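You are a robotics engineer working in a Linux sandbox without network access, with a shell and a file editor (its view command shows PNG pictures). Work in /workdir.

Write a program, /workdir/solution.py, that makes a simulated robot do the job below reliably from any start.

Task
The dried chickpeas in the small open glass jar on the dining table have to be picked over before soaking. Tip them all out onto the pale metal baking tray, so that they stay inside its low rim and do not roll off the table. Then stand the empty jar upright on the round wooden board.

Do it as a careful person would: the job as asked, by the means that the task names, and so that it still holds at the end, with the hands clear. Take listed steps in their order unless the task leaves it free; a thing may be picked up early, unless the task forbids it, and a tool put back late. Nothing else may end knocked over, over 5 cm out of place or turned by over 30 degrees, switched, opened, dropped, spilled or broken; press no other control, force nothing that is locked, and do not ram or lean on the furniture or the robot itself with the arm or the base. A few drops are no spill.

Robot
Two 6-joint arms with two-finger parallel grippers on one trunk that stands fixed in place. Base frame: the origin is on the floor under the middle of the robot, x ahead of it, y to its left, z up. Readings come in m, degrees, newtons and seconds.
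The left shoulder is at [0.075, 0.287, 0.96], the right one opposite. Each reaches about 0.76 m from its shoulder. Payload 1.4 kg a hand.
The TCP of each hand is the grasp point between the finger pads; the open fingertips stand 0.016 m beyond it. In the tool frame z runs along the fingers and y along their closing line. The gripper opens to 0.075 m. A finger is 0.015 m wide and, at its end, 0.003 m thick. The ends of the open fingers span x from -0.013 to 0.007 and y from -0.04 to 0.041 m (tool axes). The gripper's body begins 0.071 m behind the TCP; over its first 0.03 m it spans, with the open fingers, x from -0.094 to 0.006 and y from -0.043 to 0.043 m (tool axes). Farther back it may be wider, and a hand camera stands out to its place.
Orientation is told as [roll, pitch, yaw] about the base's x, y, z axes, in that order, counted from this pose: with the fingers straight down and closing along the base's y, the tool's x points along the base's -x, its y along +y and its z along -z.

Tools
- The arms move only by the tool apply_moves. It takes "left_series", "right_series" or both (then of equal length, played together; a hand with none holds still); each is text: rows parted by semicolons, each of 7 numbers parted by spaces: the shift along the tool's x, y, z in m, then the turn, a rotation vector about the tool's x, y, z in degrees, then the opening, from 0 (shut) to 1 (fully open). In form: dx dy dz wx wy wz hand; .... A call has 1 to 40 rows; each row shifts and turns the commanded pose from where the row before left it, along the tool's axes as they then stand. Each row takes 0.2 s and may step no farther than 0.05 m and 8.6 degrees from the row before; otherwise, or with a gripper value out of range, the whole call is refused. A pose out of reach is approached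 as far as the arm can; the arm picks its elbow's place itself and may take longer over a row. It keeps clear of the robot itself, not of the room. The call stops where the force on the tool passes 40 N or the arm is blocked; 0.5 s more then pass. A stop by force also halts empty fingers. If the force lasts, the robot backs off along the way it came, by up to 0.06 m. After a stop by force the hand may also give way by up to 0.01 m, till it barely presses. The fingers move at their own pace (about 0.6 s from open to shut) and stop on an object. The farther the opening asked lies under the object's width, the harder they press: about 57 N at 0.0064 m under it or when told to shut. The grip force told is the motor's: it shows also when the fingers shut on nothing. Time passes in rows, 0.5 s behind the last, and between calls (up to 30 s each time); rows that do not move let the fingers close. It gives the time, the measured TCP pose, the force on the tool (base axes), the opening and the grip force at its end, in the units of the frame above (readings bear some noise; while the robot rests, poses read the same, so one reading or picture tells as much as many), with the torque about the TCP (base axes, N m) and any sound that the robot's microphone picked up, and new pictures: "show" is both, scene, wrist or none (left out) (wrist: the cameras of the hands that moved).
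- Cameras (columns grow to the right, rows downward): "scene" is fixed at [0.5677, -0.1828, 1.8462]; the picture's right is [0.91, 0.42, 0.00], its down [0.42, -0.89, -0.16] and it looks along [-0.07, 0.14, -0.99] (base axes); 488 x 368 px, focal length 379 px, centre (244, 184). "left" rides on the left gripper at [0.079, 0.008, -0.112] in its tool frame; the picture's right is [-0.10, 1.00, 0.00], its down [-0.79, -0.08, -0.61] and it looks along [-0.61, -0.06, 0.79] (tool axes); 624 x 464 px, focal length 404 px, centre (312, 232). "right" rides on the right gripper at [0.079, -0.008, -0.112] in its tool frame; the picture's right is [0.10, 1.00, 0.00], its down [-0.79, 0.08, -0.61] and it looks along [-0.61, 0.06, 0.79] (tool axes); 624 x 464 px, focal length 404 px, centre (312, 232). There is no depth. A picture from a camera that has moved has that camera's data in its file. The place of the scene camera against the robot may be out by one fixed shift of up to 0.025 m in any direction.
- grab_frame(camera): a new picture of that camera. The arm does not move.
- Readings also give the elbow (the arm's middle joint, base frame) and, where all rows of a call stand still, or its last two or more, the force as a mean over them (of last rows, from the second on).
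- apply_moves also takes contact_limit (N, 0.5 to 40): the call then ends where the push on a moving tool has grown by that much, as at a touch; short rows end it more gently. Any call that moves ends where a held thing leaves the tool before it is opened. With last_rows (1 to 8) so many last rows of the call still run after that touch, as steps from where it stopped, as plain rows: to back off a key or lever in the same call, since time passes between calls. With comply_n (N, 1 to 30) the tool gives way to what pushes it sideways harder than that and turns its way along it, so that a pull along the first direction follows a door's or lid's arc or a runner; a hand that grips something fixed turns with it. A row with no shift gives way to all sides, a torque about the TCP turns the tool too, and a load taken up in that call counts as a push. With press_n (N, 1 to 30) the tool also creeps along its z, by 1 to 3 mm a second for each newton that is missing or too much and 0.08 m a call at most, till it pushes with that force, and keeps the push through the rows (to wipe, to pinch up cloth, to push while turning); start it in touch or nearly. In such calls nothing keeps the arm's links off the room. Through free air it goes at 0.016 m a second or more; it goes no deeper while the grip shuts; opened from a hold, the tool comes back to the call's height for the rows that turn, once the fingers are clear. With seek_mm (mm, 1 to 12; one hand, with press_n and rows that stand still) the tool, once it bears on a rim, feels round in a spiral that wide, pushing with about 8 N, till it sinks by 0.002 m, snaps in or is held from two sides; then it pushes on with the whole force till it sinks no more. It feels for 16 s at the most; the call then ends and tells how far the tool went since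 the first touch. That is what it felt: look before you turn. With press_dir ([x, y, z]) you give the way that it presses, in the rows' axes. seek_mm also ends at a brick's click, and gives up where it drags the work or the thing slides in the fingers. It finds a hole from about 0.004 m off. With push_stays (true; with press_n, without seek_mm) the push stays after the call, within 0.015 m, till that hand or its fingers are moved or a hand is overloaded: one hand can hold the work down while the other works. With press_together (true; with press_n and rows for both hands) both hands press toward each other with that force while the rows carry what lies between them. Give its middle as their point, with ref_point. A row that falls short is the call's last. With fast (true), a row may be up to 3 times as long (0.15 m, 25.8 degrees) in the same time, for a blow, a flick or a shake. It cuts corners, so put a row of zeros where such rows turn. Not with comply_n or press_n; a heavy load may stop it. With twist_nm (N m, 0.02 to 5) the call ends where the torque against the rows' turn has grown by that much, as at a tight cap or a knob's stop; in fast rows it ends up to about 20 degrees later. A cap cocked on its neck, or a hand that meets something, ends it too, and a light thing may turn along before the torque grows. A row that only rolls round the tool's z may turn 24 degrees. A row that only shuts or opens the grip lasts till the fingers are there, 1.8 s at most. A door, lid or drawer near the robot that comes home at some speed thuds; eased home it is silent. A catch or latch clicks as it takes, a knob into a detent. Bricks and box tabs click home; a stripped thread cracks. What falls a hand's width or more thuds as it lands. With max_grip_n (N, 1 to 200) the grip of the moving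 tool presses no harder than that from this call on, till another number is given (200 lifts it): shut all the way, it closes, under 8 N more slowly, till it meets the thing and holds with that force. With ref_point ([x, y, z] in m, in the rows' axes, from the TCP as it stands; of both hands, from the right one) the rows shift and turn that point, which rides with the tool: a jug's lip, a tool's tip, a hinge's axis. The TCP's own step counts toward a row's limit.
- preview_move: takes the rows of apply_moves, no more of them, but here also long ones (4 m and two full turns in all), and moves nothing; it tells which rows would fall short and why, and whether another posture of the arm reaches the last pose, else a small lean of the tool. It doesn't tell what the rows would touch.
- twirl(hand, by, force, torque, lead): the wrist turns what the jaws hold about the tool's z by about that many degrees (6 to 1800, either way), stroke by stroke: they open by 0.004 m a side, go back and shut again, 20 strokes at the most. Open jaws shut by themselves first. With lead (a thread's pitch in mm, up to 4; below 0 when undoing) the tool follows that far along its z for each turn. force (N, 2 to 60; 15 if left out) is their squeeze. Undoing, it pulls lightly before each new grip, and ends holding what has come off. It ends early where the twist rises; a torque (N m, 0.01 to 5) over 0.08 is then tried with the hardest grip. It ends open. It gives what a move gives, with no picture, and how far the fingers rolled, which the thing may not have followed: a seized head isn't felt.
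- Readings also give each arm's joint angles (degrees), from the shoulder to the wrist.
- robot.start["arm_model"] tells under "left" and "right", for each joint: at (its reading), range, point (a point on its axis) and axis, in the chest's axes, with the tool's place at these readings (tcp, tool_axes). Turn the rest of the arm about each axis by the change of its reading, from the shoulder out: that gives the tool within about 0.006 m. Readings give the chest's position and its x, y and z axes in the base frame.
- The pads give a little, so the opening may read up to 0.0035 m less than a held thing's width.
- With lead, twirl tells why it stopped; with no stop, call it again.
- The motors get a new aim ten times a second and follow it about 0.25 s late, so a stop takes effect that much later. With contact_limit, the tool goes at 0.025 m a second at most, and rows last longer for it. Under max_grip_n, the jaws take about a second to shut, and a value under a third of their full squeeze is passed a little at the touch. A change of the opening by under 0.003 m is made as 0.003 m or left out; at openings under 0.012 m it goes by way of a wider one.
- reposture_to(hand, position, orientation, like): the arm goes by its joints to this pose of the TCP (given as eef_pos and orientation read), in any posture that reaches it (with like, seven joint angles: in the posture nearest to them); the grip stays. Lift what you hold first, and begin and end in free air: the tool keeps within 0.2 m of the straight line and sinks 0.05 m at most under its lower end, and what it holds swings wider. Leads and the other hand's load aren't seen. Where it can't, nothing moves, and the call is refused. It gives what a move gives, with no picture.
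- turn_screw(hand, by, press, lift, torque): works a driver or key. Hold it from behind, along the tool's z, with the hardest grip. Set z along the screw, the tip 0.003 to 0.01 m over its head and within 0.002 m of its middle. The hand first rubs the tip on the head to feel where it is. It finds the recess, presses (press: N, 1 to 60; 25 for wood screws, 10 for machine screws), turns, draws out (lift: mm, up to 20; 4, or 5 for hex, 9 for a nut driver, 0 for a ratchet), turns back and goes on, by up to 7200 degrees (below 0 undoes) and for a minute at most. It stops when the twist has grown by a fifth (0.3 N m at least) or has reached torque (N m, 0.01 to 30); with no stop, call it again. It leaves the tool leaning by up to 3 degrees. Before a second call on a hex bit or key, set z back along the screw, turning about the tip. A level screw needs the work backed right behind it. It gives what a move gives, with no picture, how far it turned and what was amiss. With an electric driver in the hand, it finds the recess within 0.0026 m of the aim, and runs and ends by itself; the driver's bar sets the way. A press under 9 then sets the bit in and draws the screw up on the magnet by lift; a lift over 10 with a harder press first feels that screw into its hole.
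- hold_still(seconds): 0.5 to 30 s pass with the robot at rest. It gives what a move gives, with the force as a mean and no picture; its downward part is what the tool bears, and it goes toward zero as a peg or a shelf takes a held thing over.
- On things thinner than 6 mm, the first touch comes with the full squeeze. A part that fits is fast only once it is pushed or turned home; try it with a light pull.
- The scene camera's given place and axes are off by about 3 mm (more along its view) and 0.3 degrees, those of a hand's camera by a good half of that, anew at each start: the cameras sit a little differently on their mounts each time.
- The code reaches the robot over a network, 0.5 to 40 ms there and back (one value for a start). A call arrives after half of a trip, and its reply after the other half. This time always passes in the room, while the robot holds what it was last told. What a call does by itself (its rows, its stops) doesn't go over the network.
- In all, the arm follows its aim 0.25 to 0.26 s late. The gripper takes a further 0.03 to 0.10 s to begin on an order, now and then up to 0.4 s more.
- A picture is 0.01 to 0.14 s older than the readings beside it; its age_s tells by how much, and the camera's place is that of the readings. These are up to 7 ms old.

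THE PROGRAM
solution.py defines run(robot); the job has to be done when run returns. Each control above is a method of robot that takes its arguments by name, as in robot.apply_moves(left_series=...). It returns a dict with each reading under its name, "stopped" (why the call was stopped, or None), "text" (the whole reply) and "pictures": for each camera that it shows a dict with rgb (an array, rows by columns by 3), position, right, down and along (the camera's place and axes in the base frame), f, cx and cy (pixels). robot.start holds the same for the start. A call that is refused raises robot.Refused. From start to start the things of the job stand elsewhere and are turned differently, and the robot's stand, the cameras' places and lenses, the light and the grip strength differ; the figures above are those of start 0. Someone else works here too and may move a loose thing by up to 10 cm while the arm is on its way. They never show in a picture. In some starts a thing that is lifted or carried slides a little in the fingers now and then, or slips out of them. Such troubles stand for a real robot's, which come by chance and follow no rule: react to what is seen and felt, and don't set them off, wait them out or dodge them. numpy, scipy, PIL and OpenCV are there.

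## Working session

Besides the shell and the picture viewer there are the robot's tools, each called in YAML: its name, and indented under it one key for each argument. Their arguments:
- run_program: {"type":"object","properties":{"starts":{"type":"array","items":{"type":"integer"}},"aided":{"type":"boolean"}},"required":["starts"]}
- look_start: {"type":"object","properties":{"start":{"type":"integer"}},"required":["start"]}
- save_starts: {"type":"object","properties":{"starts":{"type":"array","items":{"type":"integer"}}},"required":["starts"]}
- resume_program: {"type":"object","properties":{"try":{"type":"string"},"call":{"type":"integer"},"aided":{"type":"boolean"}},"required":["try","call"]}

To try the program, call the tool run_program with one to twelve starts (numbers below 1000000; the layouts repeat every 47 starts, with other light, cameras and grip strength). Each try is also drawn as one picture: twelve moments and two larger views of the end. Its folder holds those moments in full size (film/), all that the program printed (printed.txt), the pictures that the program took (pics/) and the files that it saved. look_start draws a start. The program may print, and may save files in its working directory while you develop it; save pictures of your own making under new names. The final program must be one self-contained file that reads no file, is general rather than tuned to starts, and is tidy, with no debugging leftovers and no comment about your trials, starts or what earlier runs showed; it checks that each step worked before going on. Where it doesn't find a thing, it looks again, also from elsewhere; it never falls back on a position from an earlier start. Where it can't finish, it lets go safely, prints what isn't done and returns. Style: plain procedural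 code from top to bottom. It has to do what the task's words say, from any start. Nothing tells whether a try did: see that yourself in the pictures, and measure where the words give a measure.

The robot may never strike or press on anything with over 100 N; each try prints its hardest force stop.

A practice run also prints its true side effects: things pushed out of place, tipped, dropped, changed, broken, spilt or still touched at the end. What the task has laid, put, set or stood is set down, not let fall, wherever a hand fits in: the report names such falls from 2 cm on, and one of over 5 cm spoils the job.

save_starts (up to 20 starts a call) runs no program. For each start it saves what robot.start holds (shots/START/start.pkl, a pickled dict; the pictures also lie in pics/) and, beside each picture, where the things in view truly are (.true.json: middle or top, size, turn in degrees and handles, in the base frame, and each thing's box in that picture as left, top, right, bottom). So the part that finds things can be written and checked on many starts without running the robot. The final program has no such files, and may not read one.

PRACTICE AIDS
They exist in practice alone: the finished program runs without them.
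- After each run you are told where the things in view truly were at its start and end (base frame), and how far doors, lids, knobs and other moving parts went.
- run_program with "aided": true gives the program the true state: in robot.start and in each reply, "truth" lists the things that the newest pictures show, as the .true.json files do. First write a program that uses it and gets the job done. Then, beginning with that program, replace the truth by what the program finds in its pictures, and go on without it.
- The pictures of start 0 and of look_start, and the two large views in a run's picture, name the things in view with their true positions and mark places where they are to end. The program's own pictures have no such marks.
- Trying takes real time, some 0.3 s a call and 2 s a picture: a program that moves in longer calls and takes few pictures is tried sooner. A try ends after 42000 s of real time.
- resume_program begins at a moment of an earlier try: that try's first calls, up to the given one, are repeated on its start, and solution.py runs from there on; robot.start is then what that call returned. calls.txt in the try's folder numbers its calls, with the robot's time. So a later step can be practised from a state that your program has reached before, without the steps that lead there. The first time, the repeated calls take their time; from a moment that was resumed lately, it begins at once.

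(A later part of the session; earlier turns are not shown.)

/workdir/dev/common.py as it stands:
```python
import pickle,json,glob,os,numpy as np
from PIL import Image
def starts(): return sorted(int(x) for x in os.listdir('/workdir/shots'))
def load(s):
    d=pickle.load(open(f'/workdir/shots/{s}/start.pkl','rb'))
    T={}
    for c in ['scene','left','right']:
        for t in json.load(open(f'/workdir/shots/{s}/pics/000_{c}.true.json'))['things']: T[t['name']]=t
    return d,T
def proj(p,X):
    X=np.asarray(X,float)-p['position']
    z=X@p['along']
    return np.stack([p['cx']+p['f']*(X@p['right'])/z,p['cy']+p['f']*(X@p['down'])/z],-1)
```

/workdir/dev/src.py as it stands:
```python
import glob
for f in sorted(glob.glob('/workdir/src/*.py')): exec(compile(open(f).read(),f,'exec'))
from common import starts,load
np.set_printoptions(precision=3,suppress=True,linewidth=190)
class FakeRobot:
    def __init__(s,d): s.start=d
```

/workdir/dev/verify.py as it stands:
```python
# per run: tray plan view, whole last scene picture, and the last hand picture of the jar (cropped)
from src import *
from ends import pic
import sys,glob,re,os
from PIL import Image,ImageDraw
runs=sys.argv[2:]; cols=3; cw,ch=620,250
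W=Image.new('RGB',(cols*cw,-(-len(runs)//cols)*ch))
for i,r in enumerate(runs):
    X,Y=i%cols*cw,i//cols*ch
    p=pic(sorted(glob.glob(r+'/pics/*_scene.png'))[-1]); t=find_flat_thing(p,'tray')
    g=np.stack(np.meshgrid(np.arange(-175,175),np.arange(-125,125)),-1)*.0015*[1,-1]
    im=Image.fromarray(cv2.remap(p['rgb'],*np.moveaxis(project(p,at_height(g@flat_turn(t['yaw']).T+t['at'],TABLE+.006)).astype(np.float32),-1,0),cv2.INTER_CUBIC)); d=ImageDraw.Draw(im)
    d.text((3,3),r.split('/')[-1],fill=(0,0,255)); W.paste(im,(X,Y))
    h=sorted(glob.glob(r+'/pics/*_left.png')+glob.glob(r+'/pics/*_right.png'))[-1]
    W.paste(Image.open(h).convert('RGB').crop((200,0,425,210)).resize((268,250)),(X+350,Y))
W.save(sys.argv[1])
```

```bash
cd /workdir/dev && python3 verify.py ../pics/v034.png ../runs/034_* ; cd ..; cut -c1-190 runs/034_start577/trace.txt | head -130; ls runs/034_start577 runs/034_start577/film
```

```text
[1]  t 4.8 right x21 at [ 0.159  -0.4726  1.1101] w 0.0750 gf 0 F [2.8, 0.1, 2.7]
[2]  t 6.9 left x8 at [0.2565 0.3342 1.1098] w 0.0750 gf 0 F [3.2, -0.8, 3.3]
[3] grab_frame scene
    tray [0.619  0.2168] yaw 136 score 0.48
    board [0.6562 0.1803] yaw 0 score 1.00
    pea guesses [array([0.4  , 0.138]), array([0.836, 0.514])]
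    guess [0.4   0.138] [0. 0. 1.]
 == PICK right 152.0 [0.4   0.138]
[4]  t 12.8 right x25 at [0.3985 0.1402 0.9341] w 0.0750 gf 0 F [4.0, 1.6, 0.4]
[5] grab_frame right
   ring [0.3898 0.1265 0.846 ] axis [0.11 0.07 0.99] sup 0.89
    sight [0.397  0.1313 0.845 ] off [ -1.5  -8.9 -89.1]
[6]  t 14.9 right x6 at [0.3936 0.1364 0.8738] w 0.0750 gf 0 F [-7.4, -3.1, 1.7]
[7] grab_frame right
   ring [0.3958 0.1296 0.844 ] axis [0.11 0.04 0.99] sup 0.92
    sight [0.3985 0.1311 0.844 ] off [  4.9  -5.3 -29.8]
[8]  t 15.8 right x1 at [0.3966 0.1351 0.8732] w 0.0750 gf 0 F [-6.1, -3.7, 2.1]
[9] grab_frame right
   ring [0.3962 0.1299 0.8439] axis [0.11 0.05 0.99] sup 0.93
    sight [0.3991 0.1314 0.8438] off [  2.5  -3.7 -29.4]
[10]  t 17.6 right x5 at [0.3982 0.1346 0.8409] w 0.0750 gf 0 F [-9.6, -3.2, 3.0]
[11] grab_frame right
   ring [0.3993 0.1317 0.8441] axis [0.09 0.07 0.99] sup 0.89
[12]  t 19.0 right x4 at [0.3975 0.1343 0.8395] w 0.0597 gf 9 F [-4.1, -1.6, 1.9]
[13]  t 19.7 right x1 at [0.3975 0.1342 0.8392] w 0.0595 gf 8 F [-6.4, -3.4, 3.4]
[14]  t 20.7 right x2 at [0.3979 0.1358 0.8448] w 0.0546 gf 27 F [7.0, 2.2, -1.6] STOPPED stopped in row 1 (right hand): the held thing left the tool; the commanded pose is now the measured 
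[15]  t 21.6 right x1 at [0.3986 0.1355 0.8448] w 0.0544 gf 52 F [0.8, 0.1, -0.9]
[16]  t 23.0 right x4 at [0.3955 0.1321 0.8602] w 0.0544 gf 53 F [4.8, 2.3, -5.4]
[17]  t 23.7 right x1 at [0.3996 0.1346 0.8846] w 0.0544 gf 53 F [7.5, 2.8, -5.6]
[18] grab_frame right
   ring [0.4005 0.1348 0.8848] axis [0.1  0.09 0.99] sup 0.85
   HELD mouth [ 0.1  0.8 -0.4] depth 0.3 pitch 156 tilt 5 true-read None
   spot [0.6  0.21] 2.5 152.5 True
[19]  t 25.9 right x4 at [0.4821 0.1    0.89  ] w 0.0544 gf 53 F [13.5, 4.5, -4.7]
[20] grab_frame scene
    tray [0.6072 0.1541] yaw 31 score 0.57
   spot [0.544 0.106] 2.5 152.5 True
[21]  t 27.8 right x2 at [0.5043 0.0747 0.8851] w 0.0544 gf 53 F [-2.1, -0.2, -2.1]
[22] grab_frame scene
    tray [0.6147 0.1439] yaw 41 score 0.52
   spot [0.544 0.106] 2.5 152.5 True
[23]  t 29.5 right x1 at [0.5038 0.0746 0.8872] w 0.0544 gf 53 F [12.2, 2.2, -3.3]
[24] grab_frame scene
    tray [0.6289 0.1394] yaw 56 score 0.53
[25] grab_frame right
   ring [0.5045 0.0742 0.8867] axis [0.03 0.06 1.  ] sup 0.81
   HELD mouth [-0.7  0.6 -0.3] depth -0.5 pitch 156 tilt 3 true-read None
[26]  t 31.1 right x4 at [0.5034 0.073  0.8843] w 0.0543 gf 53 F [0.2, -0.3, -4.2]
[27]  t 32.4 right x4 at [0.4992 0.0752 0.8895] w 0.0543 gf 53 F [-6.5, -3.3, -3.2]
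[28]  t 33.7 right x4 at [0.495  0.0768 0.8865] w 0.0543 gf 52 F [5.0, 1.7, -2.2]
[29]  t 35.0 right x4 at [0.5006 0.0849 0.8877] w 0.0543 gf 52 F [5.3, 2.0, -1.0]
[30]  t 36.4 right x4 at [0.516  0.0885 0.86  ] w 0.0543 gf 53 F [-9.2, -5.5, -1.7]
[31]  t 37.9 right x4 at [0.5434 0.0971 0.8379] w 0.0543 gf 53 F [8.2, 5.3, -0.6]
   swings [-4.5348  0.907 ] margin 0.083
[32]  t 39.9 right x7 at [0.5837 0.0631 0.8275] w 0.0544 gf 53 F [6.7, 3.7, -0.8]
[33]  t 41.8 right x7 at [0.5625 0.1081 0.8219] w 0.0543 gf 52 F [-6.6, -7.2, -1.4]
[34]  t 43.9 right x7 at [0.6038 0.0606 0.8155] w 0.0544 gf 53 F [-6.5, -5.0, -1.2]
[35]  t 45.8 right x7 at [0.5714 0.1069 0.8161] w 0.0543 gf 52 F [4.4, 4.8, -2.2]
[36]  t 47.7 right x7 at [0.6027 0.0635 0.819 ] w 0.0543 gf 53 F [-8.3, -6.6, 0.0]
[37]  t 49.6 right x7 at [0.5658 0.1074 0.8235] w 0.0543 gf 53 F [0.2, -1.2, -2.3]
[38]  t 51.5 right x7 at [0.596  0.06   0.8462] w 0.0543 gf 53 F [6.6, 8.5, -2.9]
[39]  t 53.5 right x7 at [0.5612 0.1033 0.8754] w 0.0543 gf 52 F [-1.3, -4.5, -2.6]
[40]  t 55.4 right x7 at [0.5878 0.0532 0.8988] w 0.0543 gf 52 F [0.9, 3.1, 1.3]
[41]  t 56.7 right x4 at [0.5879 0.0535 0.8991] w 0.0543 gf 52 F [-0.2, 0.1, 0.2]
[42] grab_frame right
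   ring [0.5869 0.0557 0.8995] axis [-0.27  0.4  -0.88] sup 0.89
   HELD mouth [-0.1  1.3 -2.1] depth 0.8 pitch 155 tilt 152 true-read None
    PEAS False
[43]  t 64.8 right x37 at [0.5065 0.0766 0.8967] w 0.0543 gf 52 F [-0.3, -0.5, -0.1]
[44] grab_frame right
   ring [0.5075 0.0759 0.8974] axis [-0.03  0.08  1.  ] sup 0.83
   HELD mouth [ 0.1  0.8 -1.1] depth 0.6 pitch 156 tilt 6 true-read None
    carry 4.2 ('left', 60.0, array([0.6216, 0.2003, 0.771 ]))
[45]  t 66.7 right x6 at [0.4035 0.1389 0.8806] w 0.0543 gf 53 F [-8.6, -4.2, 0.3]
 == SET [0.4   0.138 0.755]
[46] grab_frame right
   ring [0.4044 0.1386 0.8808] axis [0.04 0.13 0.99] sup 0.85
   HELD mouth [-0.1  0.6 -0.7] depth 0.2 pitch 155 tilt 6 true-read None
[47]  t 67.5 right x1 at [0.4035 0.1396 0.881 ] w 0.0543 gf 52 F [6.8, 2.3, -2.0]
[48]  t 68.6 right x3 at [0.3995 0.1381 0.8647] w 0.0543 gf 52 F [-1.8, -0.1, -0.4]
[49]  t 69.5 right x2 at [0.3998 0.138  0.8586] w 0.0543 gf 53 F [-3.7, -2.7, 0.3]
[50]  t 70.6 right x2 at [0.4003 0.1378 0.8535] w 0.0543 gf 53 F [6.0, 3.2, -2.1]
[51]  t 71.6 right x2 at [0.3997 0.1382 0.8465] w 0.0543 gf 53 F [-10.9, -4.5, 2.5]
[52]  t 72.5 right x2 at [0.3999 0.1385 0.8457] w 0.0543 gf 52 F [-7.2, -3.3, 2.4]
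[53]  t 73.6 right x2 at [0.4003 0.1401 0.8453] w 0.0543 gf 52 F [5.4, 1.1, 0.0]
[54]  t 74.4 right x1 at [0.4003 0.1396 0.8453] w 0.0543 gf 52 F [3.8, 1.9, -1.5]
[55]  t 76.8 right x5 at [0.3993 0.1394 0.8451] w 0.0750 gf 0 F [1.3, 0.4, -0.7]
[56]  t 78.5 right x5 at [0.3989 0.1389 0.9173] w 0.0750 gf 0 F [10.1, 4.5, -2.6]
[57] grab_frame right
   ring [0.3959 0.1344 0.8467] axis [0.1  0.06 0.99] sup 0.94
[58]  t 86.0 right x34 at [ 0.1628 -0.4733  1.1116] w 0.0750 gf 0 F [1.8, 0.5, -0.5]
[59] grab_frame scene
    tray [ 0.3557 -0.2242] yaw -1 score 0.47
    board [0.6563 0.1803] yaw 0 score 1.00
    carry 4.2 ('left', 60.0, array([0.6217, 0.2003, 0.771 ]))
    carry 4.2 ('left', 60.0, array([0.6217, 0.2003, 0.771 ]))
    carry 10.0 ('left', 80.0, array([0.304, 0.01 , 0.755]))
 == PICK left 60.0 [0.403  0.1386]
[60]  t 89.0 left x9 at [0.3694 0.154  0.9279] w 0.0750 gf 0 F [0.6, 1.5, 2.6]
[61] grab_frame left
   ring [0.3975 0.1321 0.8552] axis [-0.08 -0.02  1.  ] sup 1.00
    sight [0.393  0.1312 0.8539] off [ 23.6 -22.8 -74. ]
[62]  t 91.0 left x5 at [0.3814 0.1365 0.8823] w 0.0750 gf 0 F [0.0, 0.2, 2.2]
[63] grab_frame left
   ring [0.4325 0.0873 0.8574] axis [-0.09 -0.    1.  ] sup 0.65
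Taking the job up again: the jar stands elsewhere
[64]  t 92.1 left x2 at [0.3798 0.1376 0.9034] w 0.0750 gf 0 F [0.1, 0.4, -1.5]
[65]  t 95.2 left x13 at [0.2577 0.3341 1.1071] w 0.0750 gf 0 F [-0.4, -1.8, -2.5]
[66] grab_frame scene
    tray [0.6015 0.1849] yaw -5 score 0.49
    board [0.6563 0.1802] yaw 0 score 1.00
    carry 4.2 ('left', 60.0, array([0.6216, 0.2002, 0.771 ]))
    carry 4.2 ('left', 60.0, array([0.6216, 0.2002, 0.771 ]))
    carry 10.0 ('left', 80.0, array([ 0.272, -0.134,  0.755]))
 == PICK left 60.0 [0.4306 0.0871]
[67]  t 99.0 left x10 at [0.3945 0.1066 0.9263] w 0.0750 gf 0 F [-6.0, 3.0, -0.7]
[68] grab_frame left
   ring [0.4361 0.0888 0.8566] axis [-0.08 -0.01  1.  ] sup 0.97
    sight [0.432  0.0882 0.8545] off [ 37.5 -18.4 -71.8]
[69]  t 101.2 left x6 at [0.4222 0.0922 0.8844] w 0.0750 gf 0 F [-1.6, 2.2, 2.3]
[70] grab_frame left
   ring [0.4316 0.0865 0.8551] axis [-0.09 -0.    1.  ] sup 0.86
    sight [0.4296 0.0863 0.8546] off [  7.4  -5.9 -29.8]
[71]  t 102.1 left x1 at [0.4203 0.0917 0.8799] w 0.0750 gf 0 F [1.0, -0.1, 1.5]
[72] grab_frame left
   ring [0.4311 0.0863 0.8557] axis [-0.09 -0.    1.  ] sup 0.82
    sight [0.4292 0.0862 0.855 ] off [  8.9  -5.5 -24.9]
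[73]  t 103.6 left x4 at [0.4309 0.0847 0.8554] w 0.0750 gf 0 F [-0.5, 0.8, 2.0]
[74] grab_frame left
   ring [0.4284 0.0861 0.8551] axis [-0.09 -0.    1.  ] sup 0.69
runs/034_start577:
calls.txt
film
film.png
log.pkl
pics
printed.txt
solution.py
trace.txt

runs/034_start577/film:
00_0s.png
01_7s.png
02_26s.png
03_28s.png
04_42s.png
05_53s.png
06_77s.png
07_86s.png
08_101s.png
09_113s.png
10_127s.png
11_127s.png
```

View /workdir/runs/034_start577/film.png

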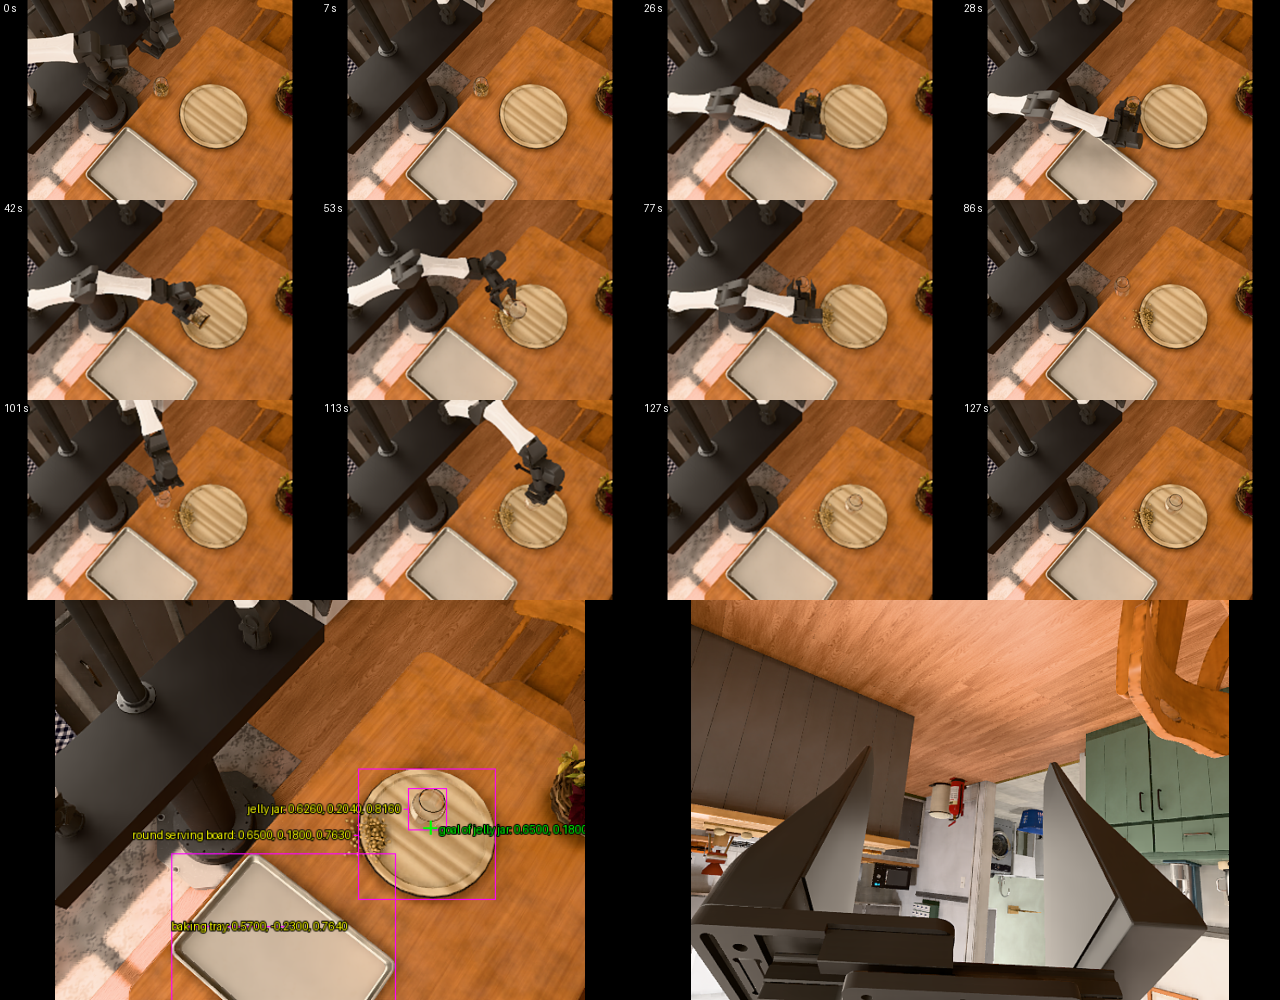

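```bash
cd /workdir; ls dev; ls shots | wc -l; ls runs | cut -d_ -f1 | uniq -c | tr '\n' ' '; cat dev/src.py dev/ends.py dev/picsof.py; for r in runs/0[2-3]*; do f=$r/trace.txt; [ -f $f ] && echo $(basename $r) $(grep "tray \[\|tray None" $f | awk '{print $NF}' | head -4 | tr '\n' ' '); done | awk '$2<0.85'
```

```text
build.sh
common.py
data.py
e1.py
e2.py
ed1.py
ed2.py
ed3.py
ends.py
kin.py
lib.py
log.py
lyset.py
mk.sh
mont.py
mouths.py
picsof.py
plan.py
replay.py
ring_a.pkl
ring_b.pkl
ring_c.pkl
ring_d.pkl
ringset.pkl
ringset.py
scenes.py
see.py
showcalls.py
src.py
stats.py
sub.py
t_ch.py
t_guess.py
t_ly.py
t_ly2.py
t_ly3.py
t_ly4.py
t_mouth2.py
t_multi.py
t_ontray.py
t_peas.py
t_plan.py
t_plan2.py
t_right.py
t_ring1.py
t_ring2.py
t_ring3.py
t_scene_ring.py
t_st.py
t_table.py
t_wire.py
t_wire2.py
t_wood.py
topple.py
v_ch.py
v_ly.py
verify.py
60
      1 004       1 005       2 006      12 007       8 008       1 009       1 010       1 011       1 012       1 013       1 014       1 015       1 016       1 017       1 018       1 019       1 020       1 021       6 022      12 023      12 024      12 025      11 026      12 027       6 028       8 029       6 030       8 031       8 032      12 033      12 034 import glob
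for f in sorted(glob.glob('/workdir/src/*.py')): exec(compile(open(f).read(),f,'exec'))
from common import starts,load
np.set_printoptions(precision=3,suppress=True,linewidth=190)
class FakeRobot:
    def __init__(s,d): s.start=d
# plan views of the tray and board from the last scene picture of each run
from src import *
import sys,glob,json,re,os
from PIL import Image,ImageDraw
def pic(f):
    p=json.load(open(f[:-4]+'.json')); p={k:np.array(v) if isinstance(v,list) else v for k,v in p.items()}; p['rgb']=np.array(Image.open(f).convert('RGB')); return p
if __name__=='__main__':
    runs=sys.argv[2:]; cols=4; W=Image.new('RGB',(cols*390,-(-len(runs)//cols)*300))
    for i,r in enumerate(runs):
        p=pic(sorted(glob.glob(r+'/pics/*_scene.png'))[-1]); t=find_flat_thing(p,'tray')
        g=np.stack(np.meshgrid(np.arange(-195,195),np.arange(-150,150)),-1)*.0014*[1,-1]
        im=Image.fromarray(cv2.remap(p['rgb'],*np.moveaxis(project(p,at_height(g@flat_turn(t['yaw']).T+t['at'],TABLE+.006)).astype(np.float32),-1,0),cv2.INTER_CUBIC)); d=ImageDraw.Draw(im)
        f=r+'/trace.txt' if os.path.exists(r+'/trace.txt') else r+'/printed.txt'
        for m in re.findall(r'spot \[(.*?)\].*True',open(f).read()):
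            x,y=(np.array(m.split(),float)-t['at'])@flat_turn(t['yaw'])/.0014*[1,-1]+[195,150]; d.line((x-8,y,x+8,y),fill='blue'); d.line((x,y-8,x,y+8),fill='blue')
        d.text((3,3),r.split('/')[-1],fill=(0,0,255)); W.paste(im,(i%cols*390,i//cols*300))
    W.save(sys.argv[1])
# map call number -> picture file of a run
import glob,pickle,json,re
import numpy as np
from PIL import Image
def load(f):
    p=json.load(open(f[:-4]+'.json')); p={k:np.array(v) if isinstance(v,list) else v for k,v in p.items()}; p['rgb']=np.array(Image.open(f).convert('RGB')); return p
def files(run):
    L=pickle.load(open(run+'/log.pkl','rb'))
    fs=[f for f in sorted(glob.glob(run+'/pics/*.png'),key=lambda f:int(f.split('/')[-1].split('_')[0])) if not f.split('/')[-1].startswith('000')]
    calls=[i+1 for i,x in enumerate(L) if x[0]=='grab_frame']
    assert len(fs)==len(calls),(len(fs),len(calls))
    return dict(zip(calls,fs)),L
022_start28 0.81 0.81 0.80 0.81
022_start41 0.72 0.72 0.72 0.72
023_start470 0.62 0.62 0.55 0.62
023_start476 0.84 0.73 0.84 0.84
023_start479 0.80 0.82 0.80 0.80
024_start484 0.66 0.66 0.51 0.66
024_start493 0.84 0.67 0.84 0.84
025_start498 0.72 0.72 0.58 0.72
025_start499 0.63 0.63 0.57 0.63
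025_start502 0.64 0.64 0.64 0.64
025_start503 0.74 0.74 0.74 0.63
025_start504 0.82 0.82 0.82 0.82
025_start505 0.60 0.60 0.48 0.60
026_start506 0.55 0.55 0.55 0.55
026_start507 0.80 0.81 0.80 0.80
026_start509 0.75 0.63 0.75 0.75
026_start510 0.62 0.62 0.59 0.62
026_start512 0.66 0.56 0.66 0.66
026_start514 0.68 0.69 0.67 0.67
027_start530 0.75 0.75 0.75 0.69
027_start531 0.73 0.60 0.73 0.73
027_start537 0.76 0.76 0.76 0.65
027_start545 0.82 0.83 0.72 0.82
027_start563 0.80 0.74 0.80 0.80
028_start20 0.83 0.84 0.68 0.84
029_start20 0.83 0.83 0.68 0.84
031_start20 0.83
031_start25 0.68
031_start33 0.66
032_start20 0.83 0.83 0.70 0.83
032_start25 0.68 0.58 0.68 0.68
032_start33 0.66 0.55 0.66 0.66
033_start564 0.82 0.82 0.82 0.82
033_start566 0.69 0.67 0.70 0.70
033_start567 0.72 0.62 0.72 0.72
033_start568 0.80 0.82 0.80 0.80
034_start576 0.82 0.73 0.83 0.83
034_start577 0.48 0.57 0.52 0.53
034_start579 0.67 0.57 0.67 0.67
034_start585 0.66 0.66 0.66 0.66
034_start587 0.72 0.64 0.72 0.72
```

View /workdir/pics/v034.png

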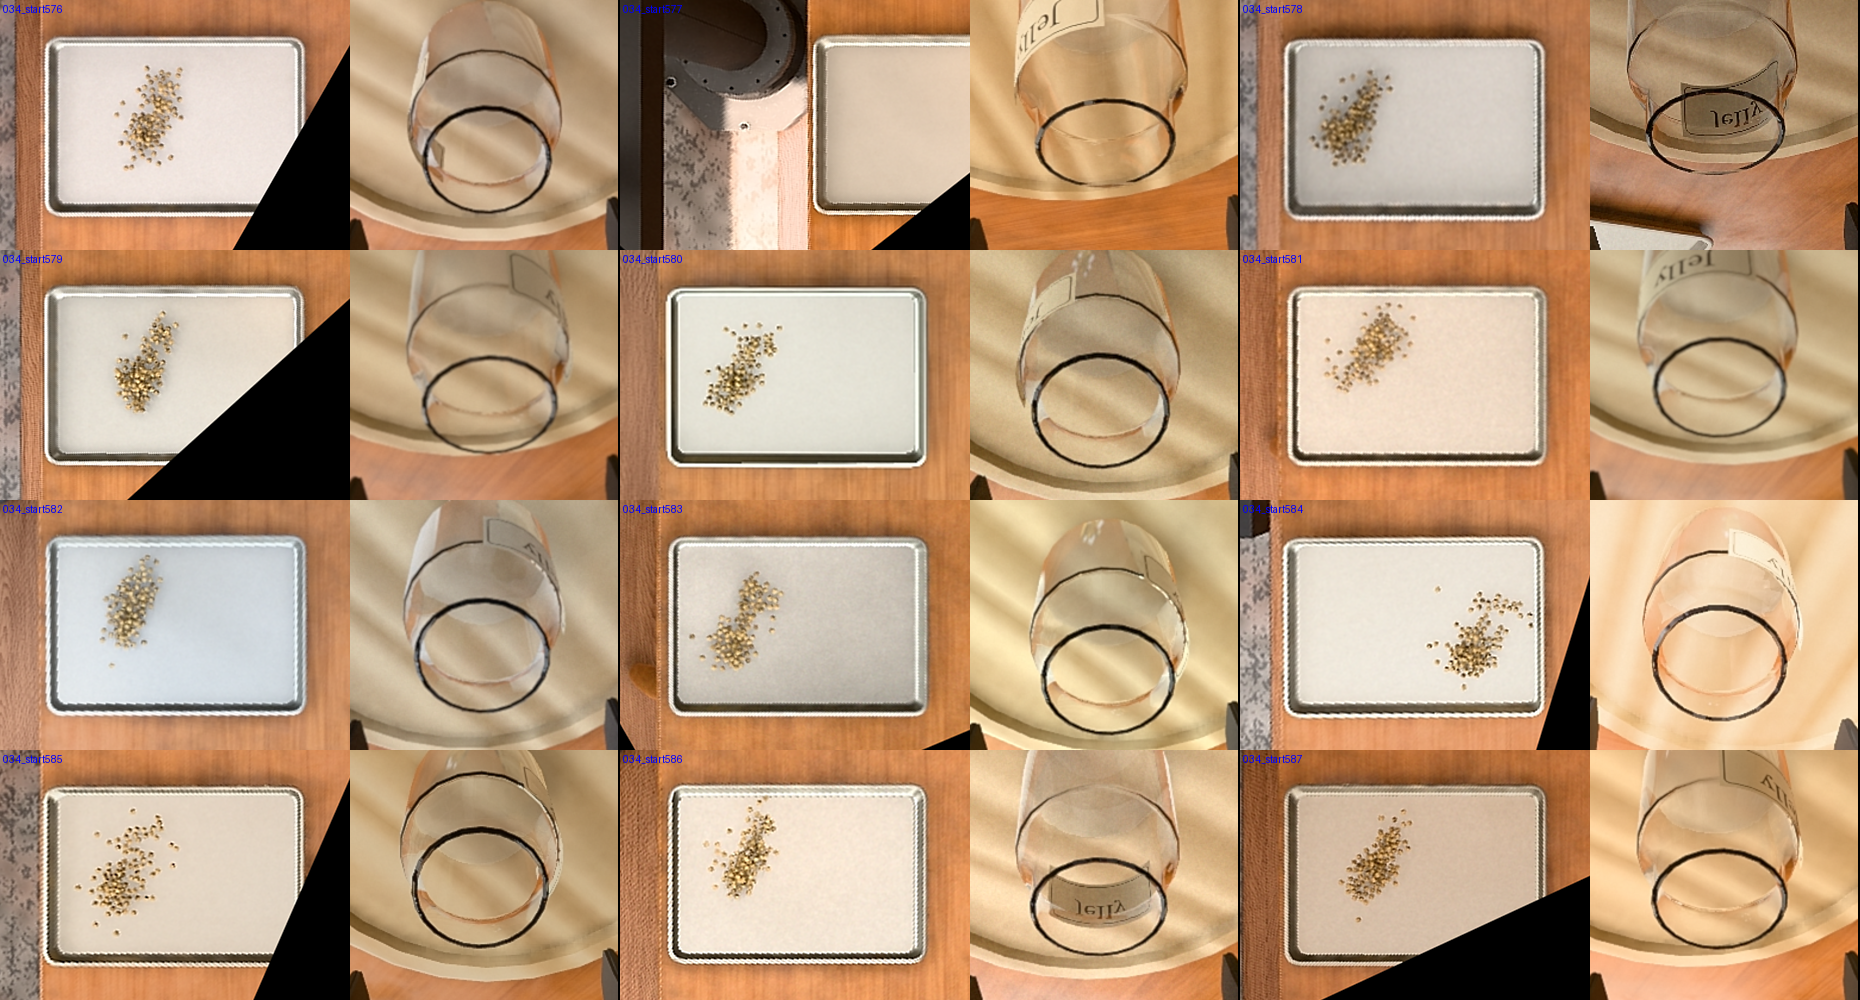

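```bash
cd /workdir; cat dev/common.py; ls shots | sort -n | tr '\n' ' '; ls shots/0 shots/0/pics; cat shots/0/pics/*scene*.true.json | head -60
```

```text
import pickle,json,glob,os,numpy as np
from PIL import Image
def starts(): return sorted(int(x) for x in os.listdir('/workdir/shots'))
def load(s):
    d=pickle.load(open(f'/workdir/shots/{s}/start.pkl','rb'))
    T={}
    for c in ['scene','left','right']:
        for t in json.load(open(f'/workdir/shots/{s}/pics/000_{c}.true.json'))['things']: T[t['name']]=t
    return d,T
def proj(p,X):
    X=np.asarray(X,float)-p['position']
    z=X@p['along']
    return np.stack([p['cx']+p['f']*(X@p['right'])/z,p['cy']+p['f']*(X@p['down'])/z],-1)
0 1 2 3 4 5 6 7 8 9 10 11 12 13 14 15 16 17 18 19 20 21 22 23 24 25 26 27 28 29 30 31 32 33 34 35 36 37 38 39 40 41 42 43 44 45 46 47 48 49 50 57 60 67 107 114 154 161 201 208 shots/0:
pics
start.pkl

shots/0/pics:
000_left.json
000_left.png
000_left.true.json
000_right.json
000_right.png
000_right.true.json
000_scene.json
000_scene.png
000_scene.true.json
{"time_s": 0.0, "things": [{"name": "jelly jar", "centre": [0.523, -0.089, 0.8], "size": [0.072, 0.072, 0.09], "yaw": -144.0, "tilt": 0, "foot_top_z": [0.755, 0.845], "box": [231, 187, 257, 215]}, {"name": "baking tray", "centre": [0.742, -0.149, 0.764], "size": [0.39, 0.27, 0.018], "yaw": 45.0, "tilt": 0, "foot_top_z": [0.755, 0.773], "box": [227, 188, 386, 324]}, {"name": "round serving board", "centre": [0.509, 0.198, 0.763], "size": [0.29, 0.29, 0.016], "yaw": 45.0, "tilt": 0, "foot_top_z": [0.755, 0.771], "box": [229, 66, 332, 164]}]}
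```

save_starts:
  starts: [1000,1001,1002,1003,1004,1005,1006,1007,1008,1009,1010,1011,1012,1013,1014,1015,1016,1017,1018,1019]

```text
shots/1000: start.pkl, pics/000_scene.true.json, pics/000_right.true.json, pics/000_left.true.json
shots/1001: start.pkl, pics/000_scene.true.json, pics/000_right.true.json, pics/000_left.true.json
shots/1002: start.pkl, pics/000_scene.true.json, pics/000_right.true.json, pics/000_left.true.json
shots/1003: start.pkl, pics/000_scene.true.json, pics/000_right.true.json, pics/000_left.true.json
shots/1004: start.pkl, pics/000_scene.true.json, pics/000_right.true.json, pics/000_left.true.json
shots/1005: start.pkl, pics/000_scene.true.json, pics/000_right.true.json, pics/000_left.true.json
shots/1006: start.pkl, pics/000_scene.true.json, pics/000_right.true.json, pics/000_left.true.json
shots/1007: start.pkl, pics/000_scene.true.json, pics/000_right.true.json, pics/000_left.true.json
shots/1008: start.pkl, pics/000_scene.true.json, pics/000_right.true.json, pics/000_left.true.json
shots/1009: start.pkl, pics/000_scene.true.json, pics/000_right.true.json, pics/000_left.true.json
shots/1010: start.pkl, pics/000_scene.true.json, pics/000_right.true.json, pics/000_left.true.json
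shots/1011: start.pkl, pics/000_scene.true.json, pics/000_right.true.json, pics/000_left.true.json
shots/1012: start.pkl, pics/000_scene.true.json, pics/000_right.true.json, pics/000_left.true.json
shots/1013: start.pkl, pics/000_scene.true.json, pics/000_right.true.json, pics/000_left.true.json
shots/1014: start.pkl, pics/000_scene.true.json, pics/000_right.true.json, pics/000_left.true.json
shots/1015: start.pkl, pics/000_scene.true.json, pics/000_right.true.json, pics/000_left.true.json
shots/1016: start.pkl, pics/000_scene.true.json, pics/000_right.true.json, pics/000_left.true.json
shots/1017: start.pkl, pics/000_scene.true.json, pics/000_right.true.json, pics/000_left.true.json
shots/1018: start.pkl, pics/000_scene.true.json, pics/000_right.true.json, pics/000_left.true.json
shots/1019: start.pkl, pics/000_scene.true.json, pics/000_right.true.json, pics/000_left.true.json
```

save_starts:
  starts: [1020,1021,1022,1023,1024,1025,1026,1027,1028,1029,1030,1031,1032,1033,1034,1035,1036,1037,1038,1039]

```text
shots/1020: start.pkl, pics/000_scene.true.json, pics/000_right.true.json, pics/000_left.true.json
shots/1021: start.pkl, pics/000_scene.true.json, pics/000_right.true.json, pics/000_left.true.json
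shots/1022: start.pkl, pics/000_scene.true.json, pics/000_right.true.json, pics/000_left.true.json
shots/1023: start.pkl, pics/000_scene.true.json, pics/000_right.true.json, pics/000_left.true.json
shots/1024: start.pkl, pics/000_scene.true.json, pics/000_right.true.json, pics/000_left.true.json
shots/1025: start.pkl, pics/000_scene.true.json, pics/000_right.true.json, pics/000_left.true.json
shots/1026: start.pkl, pics/000_scene.true.json, pics/000_right.true.json, pics/000_left.true.json
shots/1027: start.pkl, pics/000_scene.true.json, pics/000_right.true.json, pics/000_left.true.json
shots/1028: start.pkl, pics/000_scene.true.json, pics/000_right.true.json, pics/000_left.true.json
shots/1029: start.pkl, pics/000_scene.true.json, pics/000_right.true.json, pics/000_left.true.json
shots/1030: start.pkl, pics/000_scene.true.json, pics/000_right.true.json, pics/000_left.true.json
shots/1031: start.pkl, pics/000_scene.true.json, pics/000_right.true.json, pics/000_left.true.json
shots/1032: start.pkl, pics/000_scene.true.json, pics/000_right.true.json, pics/000_left.true.json
shots/1033: start.pkl, pics/000_scene.true.json, pics/000_right.true.json, pics/000_left.true.json
shots/1034: start.pkl, pics/000_scene.true.json, pics/000_right.true.json, pics/000_left.true.json
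shots/1035: start.pkl, pics/000_scene.true.json, pics/000_right.true.json, pics/000_left.true.json
shots/1036: start.pkl, pics/000_scene.true.json, pics/000_right.true.json, pics/000_left.true.json
shots/1037: start.pkl, pics/000_scene.true.json, pics/000_right.true.json, pics/000_left.true.json
shots/1038: start.pkl, pics/000_scene.true.json, pics/000_right.true.json, pics/000_left.true.json
shots/1039: start.pkl, pics/000_scene.true.json, pics/000_right.true.json, pics/000_left.true.json
```

save_starts:
  starts: [1040,1041,1042,1043,1044,1045,1046,1047,1048,1049,1050,1051,1052,1053,1054,1055,1056,1057,1058,1059]

```text
shots/1040: start.pkl, pics/000_scene.true.json, pics/000_right.true.json, pics/000_left.true.json
shots/1041: start.pkl, pics/000_scene.true.json, pics/000_right.true.json, pics/000_left.true.json
shots/1042: start.pkl, pics/000_scene.true.json, pics/000_right.true.json, pics/000_left.true.json
shots/1043: start.pkl, pics/000_scene.true.json, pics/000_right.true.json, pics/000_left.true.json
shots/1044: start.pkl, pics/000_scene.true.json, pics/000_right.true.json, pics/000_left.true.json
shots/1045: start.pkl, pics/000_scene.true.json, pics/000_right.true.json, pics/000_left.true.json
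shots/1046: start.pkl, pics/000_scene.true.json, pics/000_right.true.json, pics/000_left.true.json
shots/1047: start.pkl, pics/000_scene.true.json, pics/000_right.true.json, pics/000_left.true.json
shots/1048: start.pkl, pics/000_scene.true.json, pics/000_right.true.json, pics/000_left.true.json
shots/1049: start.pkl, pics/000_scene.true.json, pics/000_right.true.json, pics/000_left.true.json
shots/1050: start.pkl, pics/000_scene.true.json, pics/000_right.true.json, pics/000_left.true.json
shots/1051: start.pkl, pics/000_scene.true.json, pics/000_right.true.json, pics/000_left.true.json
shots/1052: start.pkl, pics/000_scene.true.json, pics/000_right.true.json, pics/000_left.true.json
shots/1053: start.pkl, pics/000_scene.true.json, pics/000_right.true.json, pics/000_left.true.json
shots/1054: start.pkl, pics/000_scene.true.json, pics/000_right.true.json, pics/000_left.true.json
shots/1055: start.pkl, pics/000_scene.true.json, pics/000_right.true.json, pics/000_left.true.json
shots/1056: start.pkl, pics/000_scene.true.json, pics/000_right.true.json, pics/000_left.true.json
shots/1057: start.pkl, pics/000_scene.true.json, pics/000_right.true.json, pics/000_left.true.json
shots/1058: start.pkl, pics/000_scene.true.json, pics/000_right.true.json, pics/000_left.true.json
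shots/1059: start.pkl, pics/000_scene.true.json, pics/000_right.true.json, pics/000_left.true.json
```

save_starts:
  starts: [1060,1061,1062,1063,1064,1065,1066,1067,1068,1069,1070,1071,1072,1073,1074,1075,1076,1077,1078,1079]

```text
shots/1060: start.pkl, pics/000_scene.true.json, pics/000_right.true.json, pics/000_left.true.json
shots/1061: start.pkl, pics/000_scene.true.json, pics/000_right.true.json, pics/000_left.true.json
shots/1062: start.pkl, pics/000_scene.true.json, pics/000_right.true.json, pics/000_left.true.json
shots/1063: start.pkl, pics/000_scene.true.json, pics/000_right.true.json, pics/000_left.true.json
shots/1064: start.pkl, pics/000_scene.true.json, pics/000_right.true.json, pics/000_left.true.json
shots/1065: start.pkl, pics/000_scene.true.json, pics/000_right.true.json, pics/000_left.true.json
shots/1066: start.pkl, pics/000_scene.true.json, pics/000_right.true.json, pics/000_left.true.json
shots/1067: start.pkl, pics/000_scene.true.json, pics/000_right.true.json, pics/000_left.true.json
shots/1068: start.pkl, pics/000_scene.true.json, pics/000_right.true.json, pics/000_left.true.json
shots/1069: start.pkl, pics/000_scene.true.json, pics/000_right.true.json, pics/000_left.true.json
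shots/1070: start.pkl, pics/000_scene.true.json, pics/000_right.true.json, pics/000_left.true.json
shots/1071: start.pkl, pics/000_scene.true.json, pics/000_right.true.json, pics/000_left.true.json
shots/1072: start.pkl, pics/000_scene.true.json, pics/000_right.true.json, pics/000_left.true.json
shots/1073: start.pkl, pics/000_scene.true.json, pics/000_right.true.json, pics/000_left.true.json
shots/1074: start.pkl, pics/000_scene.true.json, pics/000_right.true.json, pics/000_left.true.json
shots/1075: start.pkl, pics/000_scene.true.json, pics/000_right.true.json, pics/000_left.true.json
shots/1076: start.pkl, pics/000_scene.true.json, pics/000_right.true.json, pics/000_left.true.json
shots/1077: start.pkl, pics/000_scene.true.json, pics/000_right.true.json, pics/000_left.true.json
shots/1078: start.pkl, pics/000_scene.true.json, pics/000_right.true.json, pics/000_left.true.json
shots/1079: start.pkl, pics/000_scene.true.json, pics/000_right.true.json, pics/000_left.true.json
```

save_starts:
  starts: [1080,1081,1082,1083,1084,1085,1086,1087,1088,1089,1090,1091,1092,1093,1094,1095,1096,1097,1098,1099]

```text
shots/1080: start.pkl, pics/000_scene.true.json, pics/000_right.true.json, pics/000_left.true.json
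shots/1081: start.pkl, pics/000_scene.true.json, pics/000_right.true.json, pics/000_left.true.json
shots/1082: start.pkl, pics/000_scene.true.json, pics/000_right.true.json, pics/000_left.true.json
shots/1083: start.pkl, pics/000_scene.true.json, pics/000_right.true.json, pics/000_left.true.json
shots/1084: start.pkl, pics/000_scene.true.json, pics/000_right.true.json, pics/000_left.true.json
shots/1085: start.pkl, pics/000_scene.true.json, pics/000_right.true.json, pics/000_left.true.json
shots/1086: start.pkl, pics/000_scene.true.json, pics/000_right.true.json, pics/000_left.true.json
shots/1087: start.pkl, pics/000_scene.true.json, pics/000_right.true.json, pics/000_left.true.json
shots/1088: start.pkl, pics/000_scene.true.json, pics/000_right.true.json, pics/000_left.true.json
shots/1089: start.pkl, pics/000_scene.true.json, pics/000_right.true.json, pics/000_left.true.json
shots/1090: start.pkl, pics/000_scene.true.json, pics/000_right.true.json, pics/000_left.true.json
shots/1091: start.pkl, pics/000_scene.true.json, pics/000_right.true.json, pics/000_left.true.json
shots/1092: start.pkl, pics/000_scene.true.json, pics/000_right.true.json, pics/000_left.true.json
shots/1093: start.pkl, pics/000_scene.true.json, pics/000_right.true.json, pics/000_left.true.json
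shots/1094: start.pkl, pics/000_scene.true.json, pics/000_right.true.json, pics/000_left.true.json
shots/1095: start.pkl, pics/000_scene.true.json, pics/000_right.true.json, pics/000_left.true.json
shots/1096: start.pkl, pics/000_scene.true.json, pics/000_right.true.json, pics/000_left.true.json
shots/1097: start.pkl, pics/000_scene.true.json, pics/000_right.true.json, pics/000_left.true.json
shots/1098: start.pkl, pics/000_scene.true.json, pics/000_right.true.json, pics/000_left.true.json
shots/1099: start.pkl, pics/000_scene.true.json, pics/000_right.true.json, pics/000_left.true.json
```

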